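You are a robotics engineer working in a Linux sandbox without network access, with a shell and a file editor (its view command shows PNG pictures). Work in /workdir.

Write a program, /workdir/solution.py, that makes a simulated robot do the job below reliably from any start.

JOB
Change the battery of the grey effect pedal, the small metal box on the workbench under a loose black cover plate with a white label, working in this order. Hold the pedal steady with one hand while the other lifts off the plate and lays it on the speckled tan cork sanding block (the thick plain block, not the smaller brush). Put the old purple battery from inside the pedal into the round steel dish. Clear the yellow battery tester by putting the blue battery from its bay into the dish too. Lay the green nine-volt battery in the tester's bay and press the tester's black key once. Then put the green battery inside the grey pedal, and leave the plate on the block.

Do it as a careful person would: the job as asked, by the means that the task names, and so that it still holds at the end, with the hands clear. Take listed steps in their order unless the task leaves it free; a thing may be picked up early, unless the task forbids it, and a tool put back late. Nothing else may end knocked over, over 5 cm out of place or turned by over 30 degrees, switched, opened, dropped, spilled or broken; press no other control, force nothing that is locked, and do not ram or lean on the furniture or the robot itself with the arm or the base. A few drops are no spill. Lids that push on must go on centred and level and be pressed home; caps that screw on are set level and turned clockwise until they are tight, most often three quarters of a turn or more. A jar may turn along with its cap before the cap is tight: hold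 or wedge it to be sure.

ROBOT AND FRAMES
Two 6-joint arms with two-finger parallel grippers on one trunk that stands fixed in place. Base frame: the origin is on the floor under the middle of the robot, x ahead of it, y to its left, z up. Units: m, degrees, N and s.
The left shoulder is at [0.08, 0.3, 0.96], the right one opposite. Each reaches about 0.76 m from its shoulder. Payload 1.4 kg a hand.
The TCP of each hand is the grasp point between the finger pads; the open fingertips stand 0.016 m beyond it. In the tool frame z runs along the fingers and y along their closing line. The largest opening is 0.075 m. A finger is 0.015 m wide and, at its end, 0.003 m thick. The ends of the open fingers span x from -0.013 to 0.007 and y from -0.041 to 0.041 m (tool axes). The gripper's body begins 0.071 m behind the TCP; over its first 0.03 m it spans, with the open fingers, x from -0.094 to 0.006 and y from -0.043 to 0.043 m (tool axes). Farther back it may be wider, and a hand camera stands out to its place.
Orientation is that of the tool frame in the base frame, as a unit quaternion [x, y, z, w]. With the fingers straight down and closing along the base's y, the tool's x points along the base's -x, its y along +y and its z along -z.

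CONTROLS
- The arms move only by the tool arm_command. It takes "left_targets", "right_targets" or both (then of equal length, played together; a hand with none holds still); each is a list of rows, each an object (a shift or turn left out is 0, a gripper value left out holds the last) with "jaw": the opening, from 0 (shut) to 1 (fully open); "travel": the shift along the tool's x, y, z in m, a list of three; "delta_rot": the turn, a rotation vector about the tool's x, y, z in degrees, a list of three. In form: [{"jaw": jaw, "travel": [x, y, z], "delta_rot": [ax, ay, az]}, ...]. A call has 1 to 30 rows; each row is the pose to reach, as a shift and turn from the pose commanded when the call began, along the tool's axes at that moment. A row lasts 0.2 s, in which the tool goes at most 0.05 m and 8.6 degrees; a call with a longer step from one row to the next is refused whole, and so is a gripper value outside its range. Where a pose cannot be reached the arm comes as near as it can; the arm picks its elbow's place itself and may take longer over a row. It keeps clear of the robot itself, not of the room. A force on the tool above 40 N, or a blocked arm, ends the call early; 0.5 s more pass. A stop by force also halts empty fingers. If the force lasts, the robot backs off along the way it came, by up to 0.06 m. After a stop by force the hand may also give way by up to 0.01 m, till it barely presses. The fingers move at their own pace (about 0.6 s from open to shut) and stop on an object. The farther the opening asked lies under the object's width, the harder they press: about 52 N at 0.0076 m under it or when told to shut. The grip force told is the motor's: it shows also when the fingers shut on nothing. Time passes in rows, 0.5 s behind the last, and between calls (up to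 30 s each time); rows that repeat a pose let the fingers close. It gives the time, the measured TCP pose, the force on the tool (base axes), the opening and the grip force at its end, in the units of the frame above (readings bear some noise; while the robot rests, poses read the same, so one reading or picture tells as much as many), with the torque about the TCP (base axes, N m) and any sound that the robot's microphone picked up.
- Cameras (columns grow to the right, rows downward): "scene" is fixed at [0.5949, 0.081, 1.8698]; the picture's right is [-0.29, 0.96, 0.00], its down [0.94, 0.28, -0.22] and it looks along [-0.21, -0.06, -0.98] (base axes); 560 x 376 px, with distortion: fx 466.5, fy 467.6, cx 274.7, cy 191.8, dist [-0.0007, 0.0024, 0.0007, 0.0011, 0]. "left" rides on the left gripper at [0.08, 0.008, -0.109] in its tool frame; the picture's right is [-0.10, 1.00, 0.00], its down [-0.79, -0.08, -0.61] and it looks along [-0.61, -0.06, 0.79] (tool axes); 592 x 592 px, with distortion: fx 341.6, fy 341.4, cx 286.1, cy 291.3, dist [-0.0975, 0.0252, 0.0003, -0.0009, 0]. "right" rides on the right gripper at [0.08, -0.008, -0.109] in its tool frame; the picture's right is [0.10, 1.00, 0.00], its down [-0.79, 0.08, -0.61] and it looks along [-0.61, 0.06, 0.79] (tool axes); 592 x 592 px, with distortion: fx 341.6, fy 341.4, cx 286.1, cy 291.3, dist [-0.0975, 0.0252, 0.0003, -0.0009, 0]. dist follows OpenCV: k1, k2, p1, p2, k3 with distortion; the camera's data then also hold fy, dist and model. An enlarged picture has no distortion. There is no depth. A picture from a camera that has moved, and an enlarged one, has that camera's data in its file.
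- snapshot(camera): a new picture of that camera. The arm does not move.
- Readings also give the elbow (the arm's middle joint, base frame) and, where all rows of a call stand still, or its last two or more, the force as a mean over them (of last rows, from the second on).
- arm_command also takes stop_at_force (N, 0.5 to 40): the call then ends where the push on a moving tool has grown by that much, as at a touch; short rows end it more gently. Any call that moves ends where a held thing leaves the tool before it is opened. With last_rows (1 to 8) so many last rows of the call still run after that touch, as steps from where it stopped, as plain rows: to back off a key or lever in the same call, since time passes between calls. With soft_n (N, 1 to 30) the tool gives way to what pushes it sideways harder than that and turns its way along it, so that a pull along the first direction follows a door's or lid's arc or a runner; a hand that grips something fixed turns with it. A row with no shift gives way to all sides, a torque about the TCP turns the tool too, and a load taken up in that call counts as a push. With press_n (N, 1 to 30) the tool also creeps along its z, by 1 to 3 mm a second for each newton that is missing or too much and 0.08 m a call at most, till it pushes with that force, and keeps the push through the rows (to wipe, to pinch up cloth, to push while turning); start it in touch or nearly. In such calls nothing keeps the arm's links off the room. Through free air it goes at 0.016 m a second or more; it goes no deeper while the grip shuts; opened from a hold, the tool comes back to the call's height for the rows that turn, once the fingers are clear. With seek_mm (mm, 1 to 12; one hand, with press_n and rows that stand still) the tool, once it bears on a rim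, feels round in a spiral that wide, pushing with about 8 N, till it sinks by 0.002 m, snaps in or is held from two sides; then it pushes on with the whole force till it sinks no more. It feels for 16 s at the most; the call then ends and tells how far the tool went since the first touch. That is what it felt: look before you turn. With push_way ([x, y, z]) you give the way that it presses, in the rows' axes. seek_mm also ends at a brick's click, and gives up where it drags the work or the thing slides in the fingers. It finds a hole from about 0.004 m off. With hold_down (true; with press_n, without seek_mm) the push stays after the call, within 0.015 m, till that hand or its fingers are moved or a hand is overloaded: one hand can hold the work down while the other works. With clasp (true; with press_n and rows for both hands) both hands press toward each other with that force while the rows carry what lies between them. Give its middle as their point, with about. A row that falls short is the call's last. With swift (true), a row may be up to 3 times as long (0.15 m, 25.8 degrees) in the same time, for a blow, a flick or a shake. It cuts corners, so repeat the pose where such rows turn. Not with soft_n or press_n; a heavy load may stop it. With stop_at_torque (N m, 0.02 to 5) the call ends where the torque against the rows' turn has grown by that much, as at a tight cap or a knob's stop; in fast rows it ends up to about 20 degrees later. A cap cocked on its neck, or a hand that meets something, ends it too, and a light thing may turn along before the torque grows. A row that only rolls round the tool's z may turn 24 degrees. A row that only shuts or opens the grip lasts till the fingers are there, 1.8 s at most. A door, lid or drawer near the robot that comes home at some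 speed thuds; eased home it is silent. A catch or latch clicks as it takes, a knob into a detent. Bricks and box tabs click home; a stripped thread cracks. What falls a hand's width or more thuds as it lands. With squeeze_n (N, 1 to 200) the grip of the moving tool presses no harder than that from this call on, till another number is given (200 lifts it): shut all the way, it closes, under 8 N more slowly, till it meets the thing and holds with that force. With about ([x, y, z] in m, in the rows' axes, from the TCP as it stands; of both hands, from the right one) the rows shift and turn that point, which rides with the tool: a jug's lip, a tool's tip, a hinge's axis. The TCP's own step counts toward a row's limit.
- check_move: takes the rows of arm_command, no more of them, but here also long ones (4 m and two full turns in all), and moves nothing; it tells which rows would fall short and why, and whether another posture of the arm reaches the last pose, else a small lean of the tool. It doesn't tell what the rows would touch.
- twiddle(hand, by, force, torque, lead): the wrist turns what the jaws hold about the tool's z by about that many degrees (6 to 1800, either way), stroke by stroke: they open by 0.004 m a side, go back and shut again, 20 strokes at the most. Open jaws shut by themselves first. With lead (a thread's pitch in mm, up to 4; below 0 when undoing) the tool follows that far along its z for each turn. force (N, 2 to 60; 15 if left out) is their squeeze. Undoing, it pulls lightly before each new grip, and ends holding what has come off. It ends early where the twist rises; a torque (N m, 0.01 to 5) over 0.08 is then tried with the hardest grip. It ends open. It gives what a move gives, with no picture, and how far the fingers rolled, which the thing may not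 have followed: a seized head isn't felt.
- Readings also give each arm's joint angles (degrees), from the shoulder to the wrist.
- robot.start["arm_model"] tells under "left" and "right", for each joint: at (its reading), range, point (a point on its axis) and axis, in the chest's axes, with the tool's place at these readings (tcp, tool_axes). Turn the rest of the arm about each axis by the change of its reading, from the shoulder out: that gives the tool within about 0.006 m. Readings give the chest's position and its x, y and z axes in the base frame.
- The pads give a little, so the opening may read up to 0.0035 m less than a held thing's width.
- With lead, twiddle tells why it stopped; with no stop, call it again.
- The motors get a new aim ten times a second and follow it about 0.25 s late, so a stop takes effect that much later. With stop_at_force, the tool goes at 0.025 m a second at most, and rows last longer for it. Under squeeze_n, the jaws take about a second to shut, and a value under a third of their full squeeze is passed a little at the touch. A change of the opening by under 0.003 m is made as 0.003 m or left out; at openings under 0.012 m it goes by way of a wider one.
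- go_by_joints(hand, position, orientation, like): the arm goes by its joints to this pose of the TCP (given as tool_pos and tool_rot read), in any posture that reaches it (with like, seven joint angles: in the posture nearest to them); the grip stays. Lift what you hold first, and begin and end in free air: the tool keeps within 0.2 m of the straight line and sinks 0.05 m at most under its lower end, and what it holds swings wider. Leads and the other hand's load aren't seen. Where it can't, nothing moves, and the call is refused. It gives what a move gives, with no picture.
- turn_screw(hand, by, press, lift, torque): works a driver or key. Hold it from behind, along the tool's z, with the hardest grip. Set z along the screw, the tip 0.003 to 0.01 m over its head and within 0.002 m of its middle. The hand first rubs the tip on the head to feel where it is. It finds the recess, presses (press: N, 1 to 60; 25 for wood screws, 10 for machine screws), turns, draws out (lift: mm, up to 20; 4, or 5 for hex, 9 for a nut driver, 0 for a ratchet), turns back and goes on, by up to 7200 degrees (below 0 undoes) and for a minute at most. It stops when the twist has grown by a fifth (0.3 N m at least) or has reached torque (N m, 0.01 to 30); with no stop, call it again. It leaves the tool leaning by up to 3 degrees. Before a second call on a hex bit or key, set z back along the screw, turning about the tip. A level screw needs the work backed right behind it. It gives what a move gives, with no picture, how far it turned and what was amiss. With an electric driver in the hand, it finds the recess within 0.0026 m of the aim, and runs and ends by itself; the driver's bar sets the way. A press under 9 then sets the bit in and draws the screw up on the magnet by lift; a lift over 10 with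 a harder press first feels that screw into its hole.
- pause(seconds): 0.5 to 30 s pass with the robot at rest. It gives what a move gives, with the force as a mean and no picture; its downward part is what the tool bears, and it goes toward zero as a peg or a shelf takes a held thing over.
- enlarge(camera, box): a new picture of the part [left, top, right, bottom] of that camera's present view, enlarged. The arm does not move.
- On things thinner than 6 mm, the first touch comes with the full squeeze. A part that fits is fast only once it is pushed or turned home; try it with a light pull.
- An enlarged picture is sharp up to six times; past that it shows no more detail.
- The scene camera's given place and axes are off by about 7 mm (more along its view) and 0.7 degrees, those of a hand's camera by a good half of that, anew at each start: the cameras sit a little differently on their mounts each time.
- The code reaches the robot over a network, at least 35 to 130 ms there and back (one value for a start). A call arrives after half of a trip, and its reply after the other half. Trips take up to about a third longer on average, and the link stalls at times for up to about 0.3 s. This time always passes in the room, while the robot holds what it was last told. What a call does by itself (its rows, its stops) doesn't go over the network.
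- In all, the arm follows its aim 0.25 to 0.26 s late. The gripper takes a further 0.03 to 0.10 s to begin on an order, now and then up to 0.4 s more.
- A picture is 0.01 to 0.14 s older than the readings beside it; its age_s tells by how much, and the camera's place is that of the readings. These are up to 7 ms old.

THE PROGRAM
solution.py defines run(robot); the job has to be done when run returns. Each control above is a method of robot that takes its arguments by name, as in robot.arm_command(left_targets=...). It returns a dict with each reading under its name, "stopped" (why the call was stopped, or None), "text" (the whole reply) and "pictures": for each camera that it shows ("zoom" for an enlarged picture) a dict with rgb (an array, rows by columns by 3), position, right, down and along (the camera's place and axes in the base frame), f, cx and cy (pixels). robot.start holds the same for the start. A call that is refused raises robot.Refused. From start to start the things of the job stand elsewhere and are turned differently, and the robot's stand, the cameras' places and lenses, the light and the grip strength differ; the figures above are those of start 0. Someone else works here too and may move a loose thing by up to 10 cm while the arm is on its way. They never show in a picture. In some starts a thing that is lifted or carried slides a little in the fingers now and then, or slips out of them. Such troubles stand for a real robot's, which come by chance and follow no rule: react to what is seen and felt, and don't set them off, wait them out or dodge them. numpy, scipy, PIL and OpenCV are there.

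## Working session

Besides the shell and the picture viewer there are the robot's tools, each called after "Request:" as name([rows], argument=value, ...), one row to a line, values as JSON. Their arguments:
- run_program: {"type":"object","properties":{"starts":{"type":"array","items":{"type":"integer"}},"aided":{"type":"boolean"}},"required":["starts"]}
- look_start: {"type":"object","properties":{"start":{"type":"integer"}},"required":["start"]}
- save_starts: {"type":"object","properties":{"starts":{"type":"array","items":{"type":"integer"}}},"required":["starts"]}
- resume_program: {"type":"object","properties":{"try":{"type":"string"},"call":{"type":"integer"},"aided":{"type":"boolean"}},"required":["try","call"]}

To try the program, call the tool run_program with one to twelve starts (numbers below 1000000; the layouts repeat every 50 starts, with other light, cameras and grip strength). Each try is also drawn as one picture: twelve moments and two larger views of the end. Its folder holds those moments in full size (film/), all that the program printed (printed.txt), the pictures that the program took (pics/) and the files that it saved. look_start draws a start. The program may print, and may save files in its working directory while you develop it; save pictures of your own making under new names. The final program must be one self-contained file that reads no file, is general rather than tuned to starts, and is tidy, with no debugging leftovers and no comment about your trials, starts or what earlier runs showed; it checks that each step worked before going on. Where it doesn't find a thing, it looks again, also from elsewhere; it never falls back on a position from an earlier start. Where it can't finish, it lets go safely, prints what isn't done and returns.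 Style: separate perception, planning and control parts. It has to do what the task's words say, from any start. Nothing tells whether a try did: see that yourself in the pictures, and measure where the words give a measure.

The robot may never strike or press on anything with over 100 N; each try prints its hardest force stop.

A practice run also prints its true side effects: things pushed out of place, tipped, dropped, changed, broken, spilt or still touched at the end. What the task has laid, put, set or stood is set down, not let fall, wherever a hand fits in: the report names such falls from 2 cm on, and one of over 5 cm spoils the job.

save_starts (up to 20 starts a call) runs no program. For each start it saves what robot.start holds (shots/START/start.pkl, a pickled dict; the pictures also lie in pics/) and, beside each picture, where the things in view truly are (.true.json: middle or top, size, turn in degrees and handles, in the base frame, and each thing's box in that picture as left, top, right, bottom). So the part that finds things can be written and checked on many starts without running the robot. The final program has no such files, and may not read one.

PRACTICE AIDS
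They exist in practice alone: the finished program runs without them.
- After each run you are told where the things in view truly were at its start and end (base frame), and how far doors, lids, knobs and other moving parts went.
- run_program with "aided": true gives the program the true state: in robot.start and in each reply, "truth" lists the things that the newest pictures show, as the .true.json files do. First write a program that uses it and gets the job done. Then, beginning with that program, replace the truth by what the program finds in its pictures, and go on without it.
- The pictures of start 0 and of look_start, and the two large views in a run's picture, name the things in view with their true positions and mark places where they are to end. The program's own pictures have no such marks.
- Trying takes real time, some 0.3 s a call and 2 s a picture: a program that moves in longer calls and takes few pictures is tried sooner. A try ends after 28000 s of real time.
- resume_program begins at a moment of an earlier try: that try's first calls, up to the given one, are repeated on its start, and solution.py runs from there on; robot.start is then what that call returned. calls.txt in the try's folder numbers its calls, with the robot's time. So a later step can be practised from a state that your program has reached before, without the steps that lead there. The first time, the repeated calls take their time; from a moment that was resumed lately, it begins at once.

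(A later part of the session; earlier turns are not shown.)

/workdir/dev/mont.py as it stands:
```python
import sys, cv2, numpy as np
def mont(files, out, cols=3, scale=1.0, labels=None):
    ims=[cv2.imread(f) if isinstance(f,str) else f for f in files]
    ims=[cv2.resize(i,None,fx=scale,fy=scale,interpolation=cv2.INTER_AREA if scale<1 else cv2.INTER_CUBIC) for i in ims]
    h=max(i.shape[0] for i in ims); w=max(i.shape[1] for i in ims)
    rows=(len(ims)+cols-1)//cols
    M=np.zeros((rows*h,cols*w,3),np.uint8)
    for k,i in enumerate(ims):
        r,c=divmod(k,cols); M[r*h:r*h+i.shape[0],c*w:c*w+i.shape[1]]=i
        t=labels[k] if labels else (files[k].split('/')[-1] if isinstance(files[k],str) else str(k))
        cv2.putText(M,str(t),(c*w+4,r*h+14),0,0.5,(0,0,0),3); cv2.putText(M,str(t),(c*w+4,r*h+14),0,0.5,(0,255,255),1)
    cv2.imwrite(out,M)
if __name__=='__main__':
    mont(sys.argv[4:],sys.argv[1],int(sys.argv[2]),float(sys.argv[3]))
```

```bash
cd /workdir && grep -n "passed its limit" -B32 -A30 runs/044_start230/trace.txt | cut -c1-230 | head -90
```

```text
241-   #165 t=298 right rows=5  [ 554.3 -126.7  949.5] w=24.8 g=58 F= [-5.5 -1.3 -1.6]
242-  look #166 right 0.5s/m16 corr [ 0.4 -0.  -0.   0.1  0.   0. ] ped 0.85/55 e[-13.6   5.2  -0. ]0 | tes 0.94/159 e[-14.2   5.5   0. ]-0 | gre* 0.92/16 e[-14.3   4.2   0.8]1
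243-     grip [ 4.6  0.1 16. ]  yaw 90 pitch 30 roll -8 load tilt [-0.4  7.8]
244-  steer miss [ 3.5  0.5 -4.6  0.2] angle 0.7
245-   #167 t=299 right rows=2  [ 550.9 -125.4  943.4] w=24.8 g=58 F= [9.1 1.4 2.1]
246-  look #168 right 0.4s/m16 corr [ 0.3 -1.2 -1.  -0.   0.  -0.1] ped 0.84/49 e[-13.6   5.5  -0. ]0 | tes 0.94/160 e[-14.4   6.3   0. ]-0 | gre* 0.93/16 e[-13.8   5.3   0.8]1
247-     grip [ 4.5  0.2 16. ]  yaw 90 pitch 30 roll -7 load tilt [-0.2  6.5]
248-  steer miss [0.6 1.1 2.3 0.2] angle 0.4
249-   #169 t=301 right rows=5  [ 550.6 -124.9  923.5] w=24.8 g=58 F= [7.6 1.5 1.6]
250-  lowered; off by [ 0.  -0.6 -2.1] (np.float64(0.0), 0.003) {}
251-   #170 t=303 right rows=3 jaw=28.7 [ 551.2 -124.8  923.3] w=28.8 g=0 F= [ 1.7  0.2 -0.5]
252-   #171 t=304 right rows=3  [ 553.1 -125.1  946.2] w=28.8 g=0 F= [-6.8 -1.5 -2.7]
253-INSPECT green battery
254-   #172 t=308 right rows=18  [ 527.8 -125.1 1007.4] w=28.8 g=0 F= [-8.2 -3.9 -4.5]
255-  look #173 right 0.6s/m23 corr [ 1.  -0.4  0.1  0.6 -0.1  0.3] ped 0.84/157 e[-14.2   6.3  -0. ]-0 | tes 0.90/220 e[-14.2   6.1   0. ]-1 | pur 0.64/24 e[-11.7   3.    0. ]1 | gre 0.95/25 e[-13.5   5.8   0.5]0
256-   #174 t=310 right rows=1 jaw=0.0 [ 528.4 -125.  1008.1] w=0.0 g=44 F= [-1.7 -1.1 -2.3]
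257- approach right tester cost 0.52 at [ 537.6 -179.8  928.3] yaw 15 pitch 20 roll -0 open 0
258-   #175 t=312 right rows=4  [ 549.9 -180.4  963.1] w=0.0 g=44 F= [-2.  -0.2  0.6]
259-  look #176 right 0.6s/m23 corr [-1.   1.4  1.3 -0.2  0.1  0.1] ped 0.87/94 e[-14.1   6.6  -0. ]-0 | tes 0.87/227 e[-14.1   5.6   0. ]-1 | gre 1.00/25 e[-13.3   5.3   0.5]0
260-   #177 t=314 right rows=4  [ 547.8 -183.6  939.7] w=0.0 g=45 F= [-3.4 -0.1  0.4]
261-  look #178 right 0.5s/m23 corr [ 0.   0.  -0.1 -0.1  0.  -0.1] ped 0.91/75 e[-14.3   6.7  -0. ]-0 | tes 0.80/196 e[-14.    5.6   0. ]-1 | gre 1.00/25 e[-13.2   5.4   0.5]0
262-  steer miss [-0.4  4.7 -0.8  0.1] angle 0.5
263-   #179 t=315 right rows=2  [ 548.1 -183.6  933.3] w=0.0 g=45 F= [-6.3 -0.5 -1.1]
264-   #180 t=316 right rows=2  [ 559.1 -181.2  936.8] w=0.0 g=44 F= [-7.  -0.5 -1.3]
265-   #181 t=317 right rows=2  [ 558.9 -182.1  936.8] w=0.0 g=44 F= [1.  0.2 1.5]
266-   #182 t=318 right rows=2  [ 556.1 -182.3  935.7] w=0.0 g=45 F= [-14.   -2.8  -4.5]
267-   #183 t=319 right rows=2  [ 556.1 -181.8  936.3] w=0.0 g=45 F= [-1.9 -0.3  0.1]
268-  look #184 right 0.5s/m23 corr [-0.1 -0.4 -0.1 -0.1  0.  -0. ] ped 0.92/61 e[-14.3   6.7  -0. ]-0 | tes 0.81/206 e[-14.    5.7   0. ]-1 | gre 1.00/25 e[-13.2   5.6   0.5]0
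269-  steer miss [ 0.4 -3.6  2.8  0. ] angle 0.3
270-   #185 t=321 right rows=2  [ 553.3 -182.1  935.9] w=0.0 g=45 F= [-5.5 -1.6 -0.6]
271-  look #186 right 0.6s/m22 corr [-0.1  0.2  0.1 -0.   0.  -0. ] ped 0.91/67 e[-14.3   6.6  -0. ]-0 | tes 0.80/197 e[-13.9   5.6   0. ]-1 | gre 1.00/25 e[-13.2   5.6   0.6]0
272-  steer miss [-0.3 -0.7  3.  -0. ] angle 0.6
273:   #187 t=323 right rows=5  [ 558.7 -180.1  929.6] w=0.0 g=1 F= [-1.4  0.1  0.7] stopped=stopped in row 4 (right hand): the force on the tool passed its limit at 40 N (the readings are from after the stop); the commanded pose 
274:PRINT Trying again: the right arm stopped (stopped in row 4 (right hand): the force on the tool passed its limit at 40 N (the readings are from after the stop); the commanded pose is now the measured one).
275-   #188 t=324 right rows=2  [ 557.1 -180.6  937.3] w=0.0 g=0 F= [-4.8 -1.6 -2.5] stops so far=1, the hardest at 40 N
276-   #189 t=328 right rows=21  [ 285.7 -348.2 1067.6] w=0.0 g=0 F= [1.7 0.8 3.1] stops so far=1, the hardest at 40 N
277-MOVE green battery
278-INSPECT green battery
279-   #190 t=333 right rows=19  [ 532.4 -122.8 1016. ] w=0.0 g=0 F= [-7.  -3.5 -2.7] stops so far=1, the hardest at 40 N
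280-  look #191 right 0.8s/m20 corr [ 1.7  0.3 -0.5  0.2 -0.1  0.1] ped 0.87/155 e[-14.1   7.4   0. ]-0 | tes 0.89/220 e[-14.2   7.3   0. ]-0 | pur 0.64/23 e[-11.9   2.6  -0. ]1 | gre 0.97/25 e[-13.6   6.5   0.5]-1
281- plan 0.1s ('right green battery cost 5.55 at [ 535.8 -118.5  923.4] yaw -1 pitch 35 roll -0 open 68', '->', 'pedal', '')
282-   #192 t=335 right rows=1 jaw=68.0 [ 532.5 -123.2 1016.3] w=68.0 g=0 F= [-0.6 -0.4 -0.5] stops so far=1, the hardest at 40 N
283- approach right green battery cost 5.55 at [ 535.8 -118.5  923.4] yaw -1 pitch 35 roll -0 open 68
284-   #193 t=337 right rows=4  [ 550.4 -120.5  965.3] w=68.0 g=0 F= [8.2 4.2 2.9] stops so far=1, the hardest at 40 N
285-  look #194 right 0.5s/m47 corr [-0.4  0.8 -0.1 -0.5  0.1  0.1] ped 0.90/83 e[-13.9   7.7   0. ]0 | tes 0.85/220 e[-14.5   7.1   0. ]-1 | gre 0.93/36 e[-13.4   6.1   0.4]-1
286-   #195 t=339 right rows=4  [ 549.8 -119.8  939.8] w=68.0 g=0 F= [-3.9 -2.4 -1.1] stops so far=1, the hardest at 40 N
287-  look #196 right 0.5s/m48 corr [ 0.1 -0.2  0.7 -0.1  0.  -0.1] ped 0.92/71 e[-14.1   7.9   0. ]0 | tes 0.81/196 e[-14.6   7.1   0. ]-0 | gre 0.71/35 e[-13.2   6.2   0.4]-0
288-  steer miss [-0.8 -0.1 -2.2  0.2] angle 0.2
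289-   #197 t=341 right rows=5  [ 550.5 -120.8  927.5] w=68.0 g=0 F= [-1.1  0.3  1.7] stops so far=1, the hardest at 40 N
290-  lowered; off by [ 0.7 -0.2  0.4] (np.float64(0.0029186578428458884), np.float64(0.0015271140523847038)) {}
291-   #198 t=342 right rows=1 jaw=0.0 [ 552.  -120.9  927.6] w=43.7 g=58 F= [-2.  -1.5  1.6] stops so far=1, the hardest at 40 N
292-   #199 t=344 right rows=3  [ 551.1 -122.1  948.8] w=43.7 g=58 F= [-7.3 -3.5 -4.5] stops so far=1, the hardest at 40 N
293-  look #200 right 0.6s/m46 corr [-1.7  0.5 -0.9 -0.   0.1  0. ] ped 0.88/75 e[-13.5   7.2   0. ]-0 | tes 0.84/91 e[-14.6   5.3   0. ]0 | gre* 0.87/36 e[-14.2   4.8   0.4]0
294-     grip [ 9.5 -1.3 18.6]  yaw -1 pitch 35 roll -0 load tilt [ 0.  -1.6]
295- approach right pedal cost 3.86 at [529.1  35.5 926.1] yaw 10 pitch 45 roll -0 open 52
296-   #201 t=347 right rows=12  [541.2  32.6 996.4] w=43.7 g=58 F= [-5.5 -5.6 -3.3] stops so far=1, the hardest at 40 N
297-  look #202 right 1.1s/m30 corr [ 1.9 -1.5 -1.2 -0.3 -0.4 -0.7] ped 0.89/179 e[-13.5   6.    0. ]-0 | tes 0.88/61 e[-14.5   5.7   0. ]-0 | dis 0.81/128 e[-13.5   3.5  -0. ] | pur 0.72/26 e[-12.1   3.8   0. ]1 | blu 0.87/45 e[-
298-     grip [ 9.6 -1.3 18.2]  yaw 10 pitch 47 roll 1 load tilt [-1.4 10.5]
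299-   #203 t=350 right rows=4  [541.5  34.8 971.9] w=43.7 g=58 F= [-5.6 -4.8 -2.8] stops so far=1, the hardest at 40 N
300-  look #204 right 0.8s/m29 corr [ 0.4 -0.6 -0.   0.1  0.   0. ] ped 0.80/165 e[-13.2   6.3   0. ]-1 | tes 0.86/57 e[-14.6   5.7   0. ]-0 | dis 0.77/127 e[-14.1   3.4  -0. ] | pur 0.64/23 e[-11.9   4.2   0.1]1 | blu 0.89/32 e[-
301-     grip [ 9.5 -1.3 18.3]  yaw 10 pitch 45 roll -0 load tilt [-0.1  7.2]
302-  steer miss [ 0.8 -1.  -1.1 -0.6] angle 0.6
303-   #205 t=354 right rows=12  [541.9  38.1 933.8] w=43.7 g=58 F= [3.6 3.3 2.6] stops so far=1, the hardest at 40 N
304-  lowered; off by [1.2 2.4 0.9] (np.float64(0.004), 0.003) {}
```

```bash
cd /workdir && sed -n 273p runs/044_start230/trace.txt; grep -h "passed its limit" runs/0[3-4]*/trace.txt | grep -v PRINT | wc -l; grep -l "passed its limit" runs/0[3-4]*/trace.txt; python3 dev/mont.py view/a.png 3 0.5 runs/044_start230/v186_right.jpg runs/044_start224/v084_right.jpg runs/044_start224/v086_right.jpg runs/044_start224/v088_right.jpg runs/044_start224/v090_right.jpg runs/044_start224/v094_right.jpg
```

```text
   #187 t=323 right rows=5  [ 558.7 -180.1  929.6] w=0.0 g=1 F= [-1.4  0.1  0.7] stopped=stopped in row 4 (right hand): the force on the tool passed its limit at 40 N (the readings are from after the stop); the commanded pose is now the measured one heard=click, click, click, click stops so far=1, the hardest at 40 N stopped in row 4 (right hand)=the force on the tool passed its limit at 40 N (the readings are from after the stop); the commanded pose is now the measured one
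1
runs/044_start230/trace.txt
```

View /workdir/view/a.png

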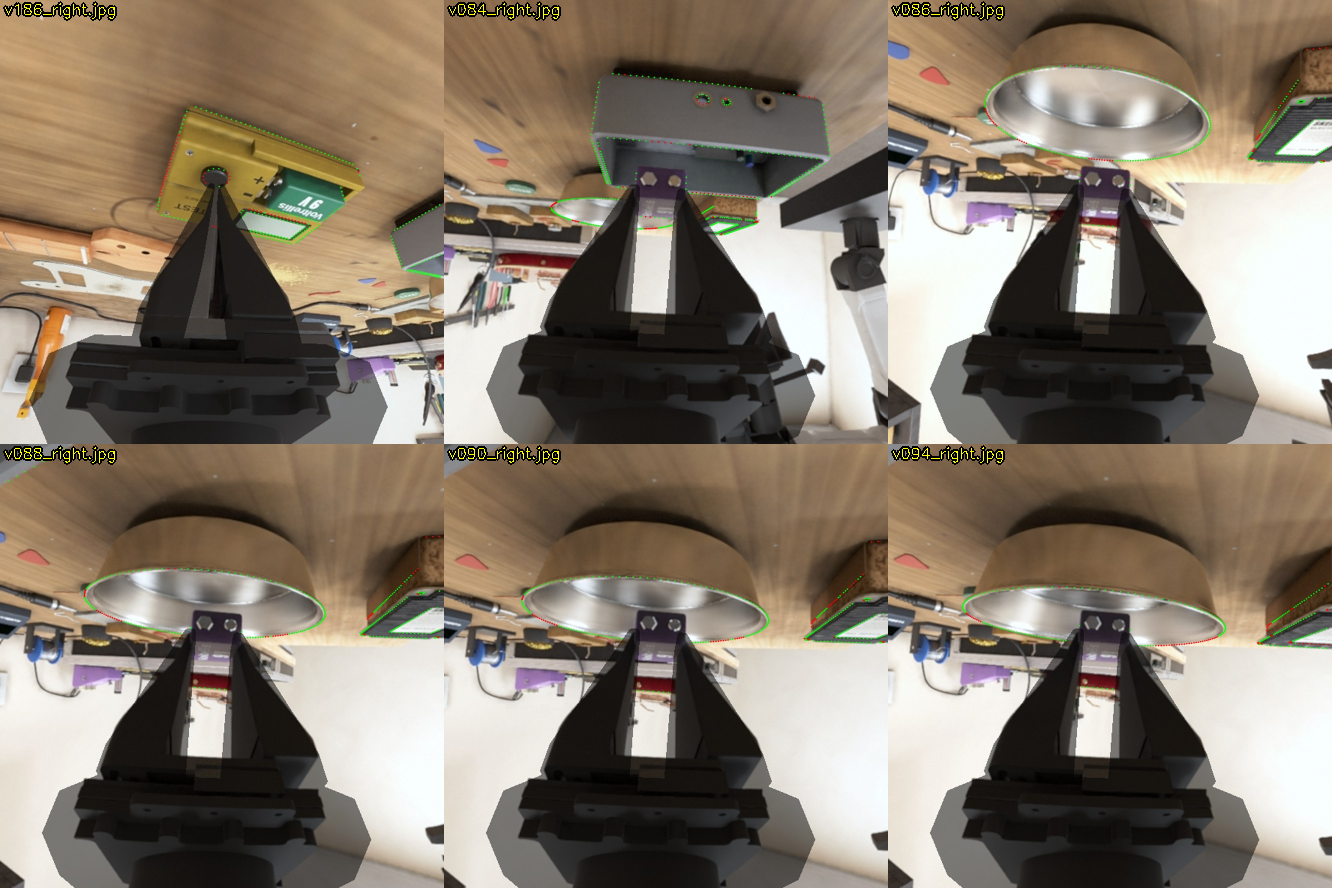

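```bash
cd /workdir && wc -l src/*.py && cat src/62_hand.py
```

```text
   113 src/10_geometry.py
   334 src/20_shapes.py
   359 src/30_vision.py
   171 src/32_search.py
   309 src/34_scene.py
    87 src/40_arm_model.py
   137 src/41_goals.py
   411 src/42_grasps.py
   115 src/60_drive.py
   213 src/62_hand.py
   186 src/64_lookout.py
   311 src/70_job.py
  2746 total
# ======================================================================================
# Control: a hand with its camera
# ======================================================================================

class Hand:
    """Moves a gripper in true coordinates, and knows what it holds."""

    def __init__(self, robot, side):
        self.robot, self.side, self.sign = robot, side, 1 if side == "left" else -1
        self.drive = Drive(robot, side)
        self.calibration = Calibration(self.drive.model)
        self.mount = self.drive.tool.inverse() @ View(robot.start["pictures"][side]).pose
        self.gains = None
        self.load = self.grip = self.firm_grip = None

    @property
    def pose(self):
        return self.calibration.pose(self.drive.q)

    def balls(self):
        balls = hand_balls(round(self.drive.opening, 3), self.sign)
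        if self.load is None:
            return balls
        load = self.load.shape.balls
        return np.vstack([balls, np.c_[self.grip.local(load[:, :3]), load[:, 3]]])

    def tip_balls(self):
        """The points of the fingers and of their load."""
        balls = self.balls()
        return balls[balls[:, 3] == 0]

    def obstacle(self, pose=None, opening=None):
        """This hand as a thing to keep away from, as it is or as it will be."""
        q = self.drive.q if pose is None else self.calibration.solve(pose)[0]
        return Thing(f"{self.side} hand", hand_shape(opening or self.drive.opening, self.sign),
                     self.calibration.pose(q), self.drive.model.spine(q))

    # Seeing

    def calibrate_mount(self):
        """Fix the camera's place on the hand by where it sees the fingertips."""
        reply = self.robot.enlarge(camera=self.side, box=[156, 150, 426, 420])
        view = View(reply["pictures"]["zoom"])
        view.pose = self.drive.tool.inverse() @ view.pose
        fingers = Thing("fingers", fingers_shape(self.drive.opening), Pose())
        fit = Fit(view, spread(4.5 * MM, 0.35), [(fingers, spread(0, 0))]).search()
        if fit.quality(fingers) < 0.65:
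            return False
        self.mount = fit.camera
        return True

    def view(self):
        picture = self.robot.snapshot(camera=self.side)["pictures"][self.side]
        view = View(picture, 1.0 if self.gains is None else self.gains)
        view.pose = self.pose @ self.mount
        balls = hand_balls(round(self.drive.opening, 3), self.sign)
        x, y, z, radius = balls.T
        fingers, body = radius == 0, (radius > 0) & (x < 0) & (z > -0.1)
        for part in (fingers & (y > 0), fingers & (y < 0), body):
            view.cover(self.pose(balls[part, :3]), balls[part, 3] + 1.5 * MM)
        if self.gains is None:
            self.gains = view.balance()
        return view

    def check_grip(self, view, others):
        """Measure how the load sits in the fingers: it may slide and swing between them."""
        load = self.load.at(self.pose @ self.firm_grip.inverse())
        slopes = np.kron(np.eye(2), self.pose.R)
        slopes[:3, 3:] = np.cross(self.pose.R.T, load.pose.p - self.pose(TIP)).T
        # One picture tells distances worst, so the pick may have been off along the line of sight.
        depth, fits = np.r_[unit(load.pose.p - view.pose.p) * 2 * MM, 0, 0, 0], []
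        for slide, swing in ((1.2 * MM, 2), (5 * MM, 12)):
            play = np.diag(np.r_[slide, 0.8 * MM, slide, np.radians([1.5, swing, 1.5])] ** 2)
            doubt = slopes @ play @ slopes.T + np.outer(depth, depth)
            fits.append(Fit(view, spread(0, 0), [(load, doubt)], others).search(12, 2))
            if fits[0].quality(load) > 0.88 and fits[0].cost < 12:
                break
        firm, loose = (fit.quality(load) - 0.01 * fit.cost for fit in (fits[0], fits[-1]))
        fit = fits[-1] if loose > firm + 0.12 else fits[0]
        if fit.quality(load) > 0.5:
            self.load.pose = fit.pose_of(load)
            self.grip = self.load.pose.inverse() @ self.pose
            if fit is not fits[0]:
                self.firm_grip = self.grip

    def hide_in(self, view):
        """Mark this arm as hiding part of another camera's picture."""
        joints, balls = self.drive.model.forward(self.drive.q)[1], self.balls()
        for k in range(1, 4):
            view.cover(joints[k:k + 2], np.full(2, 0.045))
        x, _, z, _ = balls.T
        for part in (z > -0.06, (z <= -0.06) & (x < 0), x >= 0.02):
            view.cover(self.pose(balls[part, :3]), balls[part, 3] + 4 * MM)

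    # Moving

    def angles(self, pose):
        q, margin = self.calibration.solve(pose)
        if margin < 0.5:
            raise Mishap(f"the {self.side} arm does not reach there")
        return q

    def follow(self, path, speed, free=True):
        """Go through joint waypoints. Near full stretch the arm is given time to come to rest."""
        ends = Pose.stack([self.pose, self.calibration.pose(path[-1])])
        dwell = 5 if self.calibration.spare(ends).min() < 8 else 0
        stopped = self.drive.follow(path, speed, free, dwell)
        if self.load is not None:
            self.load.pose = self.pose @ self.grip.inverse()
            if stopped:
                self.drive.jaws(0.0)
            if not self.has_load():
                lost = self._let_go(TUMBLED)
                raise Slip(f"the {lost.name} slipped out of the {self.side} hand", lost)
        if stopped:
            raise Blocked(f"the {self.side} arm stopped ({stopped})", self)

    def go(self, pose, speed=0.06, free=True):
        """Move the tool along a straight line."""
        count = math.ceil(max(self.pose.gap(pose)[0], MM) / 0.025)
        way = [self.angles(self.pose.toward(pose, (k + 1) / count)) for k in range(count)]
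        self.follow(way, speed, free)

    def rise(self, by, speed=0.06):
        """Straight up as far as the arm reaches, else up at the shoulder."""
        goal = self.pose.raised(by)
        if self.calibration.solve(goal)[1] > 2 and self.calibration.spare(goal) > 5:
            self.go(goal, speed)
        else:
            self.follow([self.drive.q - np.eye(6)[1] * by / 0.008], speed)

    def miss(self, goal):
        """How far a goal is off: across the fingers, along them, in height and in heading."""
        across = unit(goal.R[:, 1] * [1, 1, 0])
        error, along = goal.p - self.pose.p, np.cross(across, Z)
        return np.array([error @ across, error @ along, error[2],
                         math.degrees(math.asin(self.pose.R[:, 1] @ along))])

    def trim(self, goal, tolerance):
        """Small sideways corrections, made at the wrist, where friction matters least."""
        across, scale = unit(goal.R[:, 1] * [1, 1, 0]), np.array([1 / MM, 1 / MM, 0.3 / MM, 1])
        axes = np.array([across, np.cross(across, Z), Z])
        gain, last, height = 0.9, np.zeros(4), self.miss(goal)[2]
        for _ in range(4):
            miss = self.miss(goal) - [0, 0, height, 0]
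            if (np.abs(miss) < 0.6 * np.array([tolerance, 1.5 * tolerance, np.inf, 1.2])).all():
                return
            if miss * scale @ last < -0.5 * last @ last:
                gain /= 2
            last, slopes = miss * scale, self.drive.model.slopes(self.drive.q)[1][:, 3:]
            slopes = scale[:, None] * np.vstack([axes @ slopes[:3], np.degrees(slopes[5])])
            step = np.linalg.solve(slopes.T @ slopes + 0.05 * np.eye(3), slopes.T @ last)
            step = np.r_[0, 0, 0, gain * np.clip(step, -2, 2)]
            self.follow([self.drive.q + step], 0.03, free=False)

    def steer(self, goal, tolerance):
        """Bring the tool closer to a goal; tells whether it was there already."""
        miss, angle = np.abs(self.miss(goal)), self.pose.gap(goal)[1]
        allowed = tolerance, 1.5 * tolerance + 0.5 * MM, 4 * MM, 1.2 + tolerance / MM / 2
        if (miss < allowed).all() and angle < 4:
            return True
        if miss[:3].max() > 4 * MM or angle > 3:
            self.go(goal)
        self.trim(goal, tolerance)
        return False

    def lower(self, point, push=0.0, slack=2 * MM):
        """Down to a point in the present attitude; gives how far above it the tool ends.

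        The arm is soft: aiming `push` lower only makes sure of a touch.
        """
        R, extra, short = self.pose.R, 0.0, np.inf
        for _ in range(3):
            self.go(Pose(point - Z * (push + extra), R), 0.025, free=False)
            last, short = short, self.pose.p[2] - point[2]
            if short < slack or last - short < 2 * MM:
                break
            extra = min(short, 5 * MM)
        return short

    # Gripping

    def _let_go(self, doubt):
        thing, self.load, self.grip, self.firm_grip = self.load, None, None, None
        thing.held, thing.handled, thing.doubt, thing.trust = False, True, doubt, 0.0
        return thing

    def open(self, opening):
        if self.load is not None:
            self._let_go(TOUCHED)
            self.drive.jaws(opening, relax=True)
        elif abs(opening - self.drive.opening) > 1.5 * MM:
            self.drive.jaws(opening)

    def has_load(self, excess=4 * MM):
        return -7 * MM < self.drive.opening - width_at(self.load, self.grip) < excess

    def take(self, thing, squeeze):
        """Shut the fingers on a thing; tells if they have it, and no wall along with it."""
        opening = self.drive.opening
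        self.drive.jaws(0.0, squeeze)
        self.load, self.grip = thing, seated(thing.pose.inverse() @ self.pose)
        if not self.has_load(0.5 * MM):
            self._let_go(TUMBLED)
            self.drive.jaws(opening)
            return False
        # A battery held by its ends is shorter where the fingers are over its terminals.
        missing = max(0.0, width_at(thing, self.grip) - self.drive.opening - MM)
        self.grip = self.firm_grip = self.grip.shifted(-X * abs(self.grip.R[0, 1]) * missing / 2)
        thing.held, thing.outlines = True, None
        return True
```

```bash
cd /workdir && cat src/70_job.py
```

```text
# ======================================================================================
# Control: the job
# ======================================================================================

class Job:
    """The steps of the battery change; each checks its result and may be tried again."""

    def __init__(self, robot):
        self.robot, self.scene = robot, Scene()
        self.planner = Planner(self.scene)
        self.crew = Crew(robot, self.planner)
        self.lookout = Lookout(robot, self.scene, self.planner, self.crew)
        self.attempt, self.false_alarms, self.hold_opening, self.key_pressed = 0, 0, None, False

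    def persist(self, step, *arguments):
        """Carry out a step; after a mishap, draw back, take stock and begin it again."""
        self.false_alarms, mishap = 0, None
        for self.attempt in range(12):
            try:
                if mishap:
                    self.recover(mishap)
                return step(*arguments)
            except (Mishap, self.robot.Refused) as error:
                mishap = error
                print(f"Trying again: {error.args[0]}.")
        raise Stuck(mishap.args[0])

    def recover(self, mishap):
        if isinstance(mishap, Slip):
            lost = mishap.args[1]
            lost.pose, lost.fell = self.scene.settled(lost), True
        # What is in the way of a blocked hand may be the other one, so that goes first.
        blocked = isinstance(mishap, Blocked) and mishap.args[1]
        for hand in sorted(self.crew.free(), key=lambda hand: hand is blocked):
            self.crew.withdraw(hand)
            if blocked and hand.load is None:
                self.crew.park(hand)
        if isinstance(mishap, Misplaced):
            self.false_alarms += 1
            self.lookout.survey()
        if isinstance(mishap, Awkward):
            self.drag(*mishap.args)

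    def setback(self, hand, reason):
        """A mishap that speaks against the hand's present pose."""
        self.planner.setbacks.append(hand.pose)
        return Mishap(reason)

    def approach(self, move, aim, tolerance, last_gap):
        """Line the hand up over aim(), which is asked anew after each look.

        It looks from on high, from just over the things nearby, and from `last_gap` over the aim.
        """
        hand, anchor, planned = move.hand, move.anchor, aim()
        wanted = [anchor] * (anchor in self.scene.things)
        entry = max(last_gap, self.planner.headroom(planned, hand.tip_balls()))

        def check(must_show=False):
            seen = self.lookout.look(hand, *wanted)
            shift, angle = aim().gap(planned)
            unseen = wanted and (not anchor.measured or must_show and anchor not in seen)
            if shift > 0.015 or angle > 10 or unseen and self.false_alarms < 3:
                self.planner.setbacks.append(planned)
                raise Misplaced(f"the {anchor.name} is not where it was")
            if clearance(hand.balls(), aim(), self.scene.standing(anchor), floor=False) < -4 * MM:
                raise Misplaced(f"something is in the way to the {anchor.name}")

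        self.crew.travel(hand, hand.angles(planned.raised(entry)))
        check(must_show=anchor.fell)
        hand.follow([hand.angles(aim().raised(entry))], 0.06)
        for gap in (entry, last_gap) if entry > last_gap + 8 * MM else (entry,):
            if gap < entry:
                hand.lower(aim().raised(gap).p, slack=np.inf)
            for _ in range(5):
                check()
                if hand.steer(aim().raised(gap), tolerance):
                    break

    def pick(self, move):
        hand, thing = move.hand, move.anchor
        run_up = self.planner.run_up(move, self.crew.fixed())

        def aim():
            return thing.pose @ move.tool.shifted(run_up)

        hand.open(move.opening)
        depth = thing.top - lowest(hand.tip_balls(), aim())
        spare = (move.opening - width_at(thing, move.tool)) / 2
        tolerance = 1.2 * MM if run_up.any() else float(np.clip(spare / 3, 0.6 * MM, 1.2 * MM))
        self.approach(move, aim, tolerance, depth + 6 * MM)
        short = hand.lower(aim().p, max(0.0, 7.5 * MM - depth), depth / 3)
        if short > max(0.55 * depth, 1.8 * MM) or run_up.any() and not self.slide_in(move, -run_up):
            thing.doubt = thing.doubt + TOUCHED
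            raise self.setback(hand, f"the fingers do not get round the {thing.name}")
        lift = self.planner.lift(thing, thing.pose)
        if not hand.take(thing, 60):
            raise self.setback(hand, f"the {hand.side} hand has no clean grip on the {thing.name}")
        hand.rise(lift)

    def slide_in(self, move, way):
        """Step level along `way` till the fingers are round the thing; tells if they get there."""
        hand, thing, ahead = move.hand, move.anchor, move.anchor.pose.R @ unit(way)
        for _ in range(math.ceil(np.linalg.norm(way) / 0.007) + 4):
            self.lookout.look(hand, thing)
            goal = thing.pose @ move.tool
            rest = (goal.p - hand.pose.p) @ ahead
            if rest < 3 * MM and (np.abs(hand.miss(goal)[[0, 2]]) < 4 * MM).all():
                return True
            hand.trim(goal.shifted(-ahead * rest), 0.8 * MM)
            hand.go(Pose(goal.p - ahead * max(0.0, rest - 8 * MM), hand.pose.R), 0.025, free=False)
            thing.doubt = thing.doubt + spread(1.5 * MM, 2, 0, 0)
        return False

    def drag(self, reason, thing):
        """Draw a battery out of an awkward place, under the shut fingertips."""
        plan = thing in self.scene.batteries and self.planner.drag(self.crew.hands, thing)
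        if not plan:
            raise Stuck(reason)
        (move, way), push = plan, 13 * MM
        hand = move.hand
        hand.open(0.0)
        self.approach(move, lambda: thing.pose @ move.tool, 2 * MM, 9 * MM)
        spot = (thing.pose @ move.tool).p
        hand.lower(spot, push, np.inf)
        thing.pose, thing.doubt, thing.fell = thing.pose.shifted(way), TUMBLED, True
        # The soft arm lags behind its aim while it pulls.
        hand.go(Pose(spot + way + unit(way) * 10 * MM - Z * push, hand.pose.R), 0.025, free=False)
        hand.rise(0.02)

    def put(self, hand, stop, goal):
        """Set the hand's load down at a stop on the way to the goal, or at the goal itself."""
        thing, balls = hand.load, hand.load.shape.balls
        self.lookout.look(hand)
        choice = self.planner.set_down(self.crew.free(), hand, stop, goal, self.crew.fixed())
        if choice is None:
            raise Stuck(f"there is no place for the {thing.name}")
        move, stop = choice
        spot = move.tool @ hand.grip.inverse()

        def aim(R=None):
            """The planned tool pose, shifted for how the load now sits in the fingers."""
            tool, wanted = move.anchor.pose @ move.tool, move.anchor.pose @ spot
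            tool = Pose(tool.p, tool.R if R is None else R)
            actual = tool @ hand.grip.inverse()
            higher = lowest(balls, wanted) - lowest(balls, actual)
            return tool.shifted([*(wanted.p - actual.p)[:2], higher])

        rest = move.anchor.pose @ spot
        drop = lowest(balls, rest) - self.scene.support(rest.p)
        self.approach(move, aim, stop.tolerance, self.planner.lift(thing, rest))
        if hand.lower(aim(hand.pose.R).p, 4 * MM * (drop < 2 * MM), 3 * MM) > 5.5 * MM:
            raise self.setback(hand, f"the {thing.name} meets something on its way down")
        hand.open(move.opening)
        thing.pose, thing.fell = self.scene.settled(thing), False
        self.crew.withdraw(hand)

    def move(self, thing, goal):
        """Get a thing to its goal, and see that it is there.

        One that fell into its place is taken up and set down anew, unless that keeps failing.
        """
        crew, lookout, hand = self.crew, self.lookout, self.crew.carrier()
        for detours in range(6):
            stop = None
            if not thing.held:
                self.release_pedal()
                lookout.inspect(thing, hand)
                if goal.met(thing) and (not thing.fell or self.attempt > 5):
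                    thing.fell = False
                    return
            if not goal.anchor.measured:
                lookout.inspect(goal.anchor)
            if thing is self.scene.plate and not thing.held:
                self.lift_plate(goal)
            if not thing.held:
                carry = self.planner.next_carry(crew.hands, thing, goal, detours)
                if carry is None and goal.met(thing):
                    return
                if carry is None:
                    raise Awkward(f"no hand can take the {thing.name} where it lies", thing)
                pick, stop = carry
                self.pick(pick)
            hand = crew.carrier()
            self.put(hand, stop, goal)
        raise Stuck(f"the {thing.name} does not get to the {goal.anchor.name}")

    def lift_plate(self, goal):
        """Hold the pedal and take the plate. Once that is off, it may be taken without a hold."""
        if not self.scene.pedal.measured:
            self.lookout.inspect(self.scene.pedal)
        pair = self.planner.hold_and_pick(self.crew.hands, goal)
        if pair:
            self.hold_pedal(pair[0])
            self.pick(pair[1])
        elif self.scene.covered(self.scene.pedal):
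            raise Stuck("the pedal cannot be held while its plate is lifted")

    def hold_pedal(self, move):
        """Pinch the pedal. Shut all the way on a corner, the fingers could wring it round."""
        crew, hand, pedal = self.crew, move.hand, move.anchor
        corner = abs(move.tool.R[1, 1]) > 0.2
        least, push = (9 * MM, 2.5 * MM) if corner else (0.0, 0.0)
        self.lookout.inspect(pedal, hand)
        hand.open(move.opening)
        self.approach(move, lambda: pedal.pose @ move.tool, 1.5 * MM, 16 * MM)
        if hand.lower((pedal.pose @ move.tool).p, push, 2.5 * MM - push / 2) > 4 * MM - push / 2:
            raise self.setback(hand, "the fingers do not get round the pedal's wall")
        hand.drive.jaws(least, 12)
        for thing in (pedal, self.scene.plate):
            thing.doubt = thing.doubt + ROUGH
        if not least + 1.3 * MM < hand.drive.opening < move.opening - 2 * MM:
            hand.open(move.opening)
            raise self.setback(hand, "the fingers missed the pedal's wall")
        crew.holder, self.hold_opening = hand, move.opening

    def release_pedal(self):
        hand, self.crew.holder = self.crew.holder, None
        if hand is not None:
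            hand.open(self.hold_opening)
            self.scene.pedal.doubt = ROUGH
            self.crew.withdraw(hand)

    def test_battery(self):
        """Lay the green battery in the bay and press the key; its click tells that it went down."""
        tester, green = self.scene.tester, self.scene.green
        if self.key_pressed:
            return
        bay = InBay(self.scene, tester)
        self.move(green, bay)
        if green.trust < 0.88:
            # From one side alone, a battery that leans on the bay's wall can pass for a level one.
            self.lookout.look_at(green.pose.p, green, 0.105, 55)
        move = next(self.planner.touches(self.crew.hands, tester, tester.pose(KEY)), None)
        if move is None:
            raise Stuck("no hand reaches the tester's key")
        hand = move.hand
        hand.open(0.0)
        self.approach(move, lambda: tester.pose @ move.tool, 1.2 * MM, 9 * MM)
        if not bay.met(green):
            raise Misplaced("the green battery is no longer in the bay")
        hand.drive.sounds.clear()
        try:
            for push in (12 * MM, 24 * MM):
                if not any("click" in sound for sound in hand.drive.sounds):
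                    hand.lower((tester.pose @ move.tool).p, push, np.inf)
            pressed_at = hand.pose
            hand.rise(0.02)
        finally:
            self.key_pressed = any("click" in sound for sound in hand.drive.sounds)
        if not self.key_pressed:
            self.planner.setbacks.append(pressed_at)
            raise Mishap("the key did not click")

    def review(self, goals):
        """See from above that all is where it was put, and mend what is not."""
        seen = self.lookout.survey()
        for thing, goal in goals:
            if thing not in seen or not goal.met(thing):
                self.move(thing, goal)

    def clear_hands(self):
        """Set down whatever is held, let go of the pedal and draw the hands back."""
        carrier = self.crew.carrier()
        if carrier:
            try:
                self.put(carrier, None, OnBench(self.scene, self.planner.stops(carrier.pose.p)))
            except (Mishap, Stuck):
                if carrier.load is not None:
                    self.put_down_here(carrier)
        self.release_pedal()
        self.crew.park(*self.crew.idle())

    def put_down_here(self, hand):
        gap = lowest(hand.balls(), hand.pose) - self.scene.support(hand.load.pose.p)
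        hand.lower(hand.pose.p - Z * gap, push=6 * MM)
        hand.open(min(OPENING, hand.drive.opening + 8 * MM))
        self.crew.withdraw(hand)

    def steps(self):
        """What is to be done, in its order: (words, method, arguments)."""
        scene = self.scene
        goals = [(scene.plate, OnBlock(scene, scene.block)),
                 (scene.purple, InDish(scene, scene.dish)),
                 (scene.blue, InDish(scene, scene.dish)),
                 (scene.green, InPedal(scene, scene.pedal))]
        return [("look over the bench", self.lookout.get_ready, ()),
                ("hold the pedal and lay its plate on the block", self.move, goals[0]),
                ("put the purple battery into the dish", self.move, goals[1]),
                ("put the blue battery into the dish", self.move, goals[2]),
                ("test the green battery", self.test_battery, ()),
                ("put the green battery into the pedal", self.move, goals[3]),
                ("check the result", self.review, (goals,))]

    def run(self):
        to_do = self.steps()
        try:
            while to_do:
                self.persist(to_do[0][1], *to_do[0][2])
                to_do.pop(0)
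        except Exception as reason:  # Whatever stops the job, the hands are to let go safely.
            print(f"Stopping: {reason}.")
        try:
            self.persist(self.clear_hands)
        except Stuck:
            to_do.append(("draw the hands back",))
        left_over = "; ".join(step[0] for step in to_do)
        print(f"Not done: {left_over}." if to_do else "The battery is changed.")


def run(robot):
    Job(robot).run()
```

```bash
cd /workdir && cat dev/dbg.py && grep -c SLID runs/04[0-4]_*/trace.txt runs/03[3-8]_*/trace.txt | grep -v ":0" | head -80
```

```text
# ---- debugging harness (not part of the final program)
import pickle, time, traceback, builtins
np.set_printoptions(suppress=True,precision=1,linewidth=200)
_out=open('trace.txt','w')
def note(*a): builtins.print(*a,file=_out,flush=True)
_NAMES={'grey effect pedal':'pedal','pedal base plate':'plate','battery tester':'tester','sanding block':'block','steel parts dish':'dish','old nine-volt battery':'purple battery','blue nine-volt battery':'blue battery','green nine-volt battery':'green battery'}
class Spy:
    def __init__(s,robot): s.r=robot; s.start=robot.start; s.Refused=robot.Refused; s.n=0; s.truth={}; s.pic=None; s.views=[]
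    def __getattr__(s,n):
        def f(**k):
            r=getattr(s.r,n)(**k); s.n+=1
            for t in r.get('truth',[]) or []:
                if t['name'] in _NAMES: s.truth[_NAMES[t['name']]]=t
            if r.get('pictures'): s.pic=list(r['pictures'].values())[0]; s.picn=s.n
            if n=='arm_command':
                h='left' if 'left_targets' in k else 'right'; rows=k[h+'_targets']
                extra=[f'{kk}={str(v)[:160]}' for kk,v in r.items() if v and not kk.startswith(('left_','right_','chest','text','pictures','clock','truth','left joints','right joints'))]
                note(f"   #{s.n} t={r['clock']:.0f} {h} rows={len(rows)}",f"jaw={rows[-1]['jaw']*75:.1f}" if 'jaw' in rows[-1] else '',np.array(r[h+'_tool_pos'])*1e3,'w=%.1f g=%.0f F='%(r[h+'_gripper_width']*1e3,r[h+'_gripper_force']),np.array(r[h+'_contact_force']),*extra)
            return r
        return f
def _ypr(T):
    y=T.R[:,1]; yaw=math.degrees(math.atan2(-y[0],y[1])); f=turn(Z,yaw)[:,0]; z=T.R[:,2]
    return f'yaw {yaw:.0f} pitch {math.degrees(math.atan2(z@f,-z[2])):.0f} roll {math.degrees(math.asin(y[2])):.0f}'
def _mv(m):
    if m is None: return 'None'
    T=m.anchor.pose@m.tool
    return f'{m.hand.side} {m.anchor.name} cost {m.cost:.2f} at {T.p*1e3} {_ypr(T)} open {m.opening*1e3:.0f}'
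def _wrap(cls,name,before=None,after=None):
    f=getattr(cls,name)
    def g(self,*a,**k):
        if before: before(self,*a,**k)
        t=time.process_time(); r=f(self,*a,**k)
        if after: after(self,r,time.process_time()-t,*a,**k)
        return r
    setattr(cls,name,g)
_fits=[]
for _n in('search','refine'): _wrap(Fit,_n,after=lambda f,r,t,*a,**k:_fits.append(f) if not _fits or _fits[-1] is not f else None)
def _draw(job,tag):
    if not _fits: return
    im=np.uint8(255*np.clip(_fits[-1].view.rgb[:,:,::-1]/255,0,1)**0.8); im[_fits[-1].view.covered]//=2; im=cv2.resize(im,None,fx=1.5,fy=1.5,interpolation=cv2.INTER_CUBIC); done=set()
    for f in _fits[::-1]:
        for t,e in zip(f.things,f.edges()):
            if t.name in done or not len(e): continue
            done.add(t.name); o,s=e.match(f.view,2)
            for p,oo,ss in zip(e.pixels,o,s):
                q=(p+.5)*1.5-.5; cv2.circle(im,(int(q[0]*16),int(q[1]*16)),16,(0,255,0) if ss>.5 and abs(oo)<1.5 else (0,0,255),-1,cv2.LINE_AA,4)
    cv2.imwrite(f'v{job.robot.picn:03d}_{tag}.jpg',im,[1,88])
def _things(job,seen):
    Q={}
    for f in _fits:
        for t in f.things:
            if t.name in f.matched: Q[t.name]=(f.quality(t),f.seen[t.name])
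    o=[]
    for t in job.scene.things:
        if t.name in Q:
            tr=job.robot.truth.get(t.name); e=''
            if tr and t.pose is not None: e=f" e{(t.pose.p-tr['centre'])*1e3}{wrap(t.pose.yaw-tr['yaw'],360 if 'batt' in t.name else 180):.0f}" if t.name!='dish' else f" e{(t.pose.p-tr['centre'])*1e3}"
            o.append(f"{t.name[:3]}{'' if t in seen else '*' if t.held else '?'} {Q[t.name][0]:.2f}/{Q[t.name][1]}{e}")
    return ' | '.join(o)
_looks=[]
def _save(L,kind,hand,w):
    def P(p): return None if p is None else (p.p.copy(),p.R.copy())
    _looks.append(dict(kind=kind,side=hand and hand.side,wanted=[t.name for t in w],opened=not L.scene.covered(L.scene.pedal),things=[(t.name,P(t.pose),t.doubt.copy(),t.held) for t in L.scene.things],trust={t.name:t.trust for t in L.scene.things},
        hands={h.side:dict(q=h.drive.q.copy(),opening=h.drive.opening,state=h.calibration.state.copy(),cov=h.calibration.cov.copy(),last=h.calibration.last,mount=P(h.mount),gains=h.gains,load=h.load and h.load.name,grip=P(h.grip),firm=P(h.firm_grip)) for h in L.crew.hands},gains=L.gains))
def _keep(L):
    p=dict(L.robot.pic); p['rgb']=cv2.imencode('.jpg',p['rgb'][:,:,::-1],[1,97,cv2.IMWRITE_JPEG_SAMPLING_FACTOR,cv2.IMWRITE_JPEG_SAMPLING_FACTOR_444])[1]
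    _looks[-1].update(pic=p,n=L.robot.picn,truth=dict(L.robot.truth),after=[(t.name,t.pose and (t.pose.p,t.pose.R)) for t in L.scene.things])
def _prelook(job,hand,*w): _fits.clear(); hand.before=hand.pose; _save(job,'look',hand,w)
def _look(job,seen,t,hand,*w):
    note(f'  look #{job.robot.picn} {hand.side} {t:.1f}s/m{hand.calibration.spare(hand.pose):.0f} corr',hand.before.twist_to(hand.pose)*np.r_[[1e3]*3,[57.3]*3],_things(job,seen)); _draw(job,hand.side); _keep(job)
    if hand.load is not None: G=hand.grip.inverse(); note('     grip',G.p*1e3,'SLID' if hand.grip is hand.firm_grip else '',_ypr(hand.pose),'load tilt',np.degrees(np.arcsin(hand.load.pose.R[2,:2])))
_wrap(Lookout,'look',_prelook,_look)
_wrap(Lookout,'survey',lambda j:(_fits.clear(),j.crew.park(*j.crew.idle()),_save(j,'survey',None,())),lambda j,seen,t:(note(f'  survey #{j.robot.picn} {t:.1f}s',_things(j,seen)),_draw(j,'scene'),_keep(j)))
_wrap(Hand,'calibrate_mount',lambda h:_fits.clear(),lambda h,r,t:note('  mount',h.side,r,h.mount.p*1e3,_fits[-1].quality(_fits[-1].things[0])))
_wrap(Hand,'steer',lambda h,g,tol:note('  steer miss',h.miss(g)*[1e3,1e3,1e3,1],'angle %.1f'%h.pose.gap(g)[1]))
_wrap(Hand,'lower',None,lambda h,r,t,p,*a,**k:note('  lowered; off by',(h.pose.p-p)*1e3,a,k))
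_wrap(Job,'approach',lambda j,m,*a,**k:note(' approach',_mv(m)))
_wrap(Planner,'next_carry',None,lambda j,r,t,*a:note(f' plan {t:.1f}s',r and (_mv(r[0]),'->',r[1].anchor.name,getattr(r[1],'places',[''])[0])))
_wrap(Job,'move',lambda j,t,*a,**k:note('MOVE',t.name))
_wrap(Lookout,'inspect',lambda j,t,*a,**k:note('INSPECT',t.name))
def print(*a): builtins.print(*a); note('PRINT',*a)
def main(spy): Job(spy).run()
def run(robot):
    t=time.time(); spy=Spy(robot)
    try: main(spy)
    except Exception: note(traceback.format_exc()); builtins.print(traceback.format_exc()[-500:])
    pickle.dump(dict(start={k:v for k,v in robot.start.items() if k!='pictures'},looks=_looks),open('looks.pkl','wb'))
    note('TRUTH',*[f"{k[:3]} {np.array(v['centre'])*1e3} yaw {v.get('yaw')} tilt {v.get('tilt')};" for k,v in spy.truth.items()])
    builtins.print('real time %.0f'%(time.time()-t))
_wrap(Job,'slide_in',lambda j,m,w:note('  slide in',w*1e3))
def _prej(o,*a): o.was=o.battery.pose
_wrap(Outlines,'judge',_prej,lambda o,r,t,*a:note('   outlines',r,len(o.planes)//24,'%.1fs'%t,r and 'misfit %.2f -> %.2f'%(o._misfit(o.was),o._misfit(o.battery.pose)),'OVERRULED'*(o.was is not o.battery.pose),'tilt %.0f'%math.degrees(math.acos(min(1,abs(o.battery.pose.R[2,2]))))))
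runs/040_start185/trace.txt:3
runs/040_start187/trace.txt:1
runs/041_start189/trace.txt:1
runs/041_start208/trace.txt:2
runs/043_start174/trace.txt:1
runs/043_start211/trace.txt:1
runs/044_start224/trace.txt:2
runs/033_start102/trace.txt:1
runs/033_start103/trace.txt:1
runs/033_start84/trace.txt:2
runs/034_start85/trace.txt:1
runs/035_start116/trace.txt:1
runs/035_start124/trace.txt:3
runs/036_start127/trace.txt:31
runs/036_start128/trace.txt:4
runs/036_start131/trace.txt:1
runs/037_start128/trace.txt:1
runs/037_start132/trace.txt:1
runs/037_start137/trace.txt:1
runs/037_start150/trace.txt:2
runs/038_start160/trace.txt:1
runs/038_start167/trace.txt:1
```

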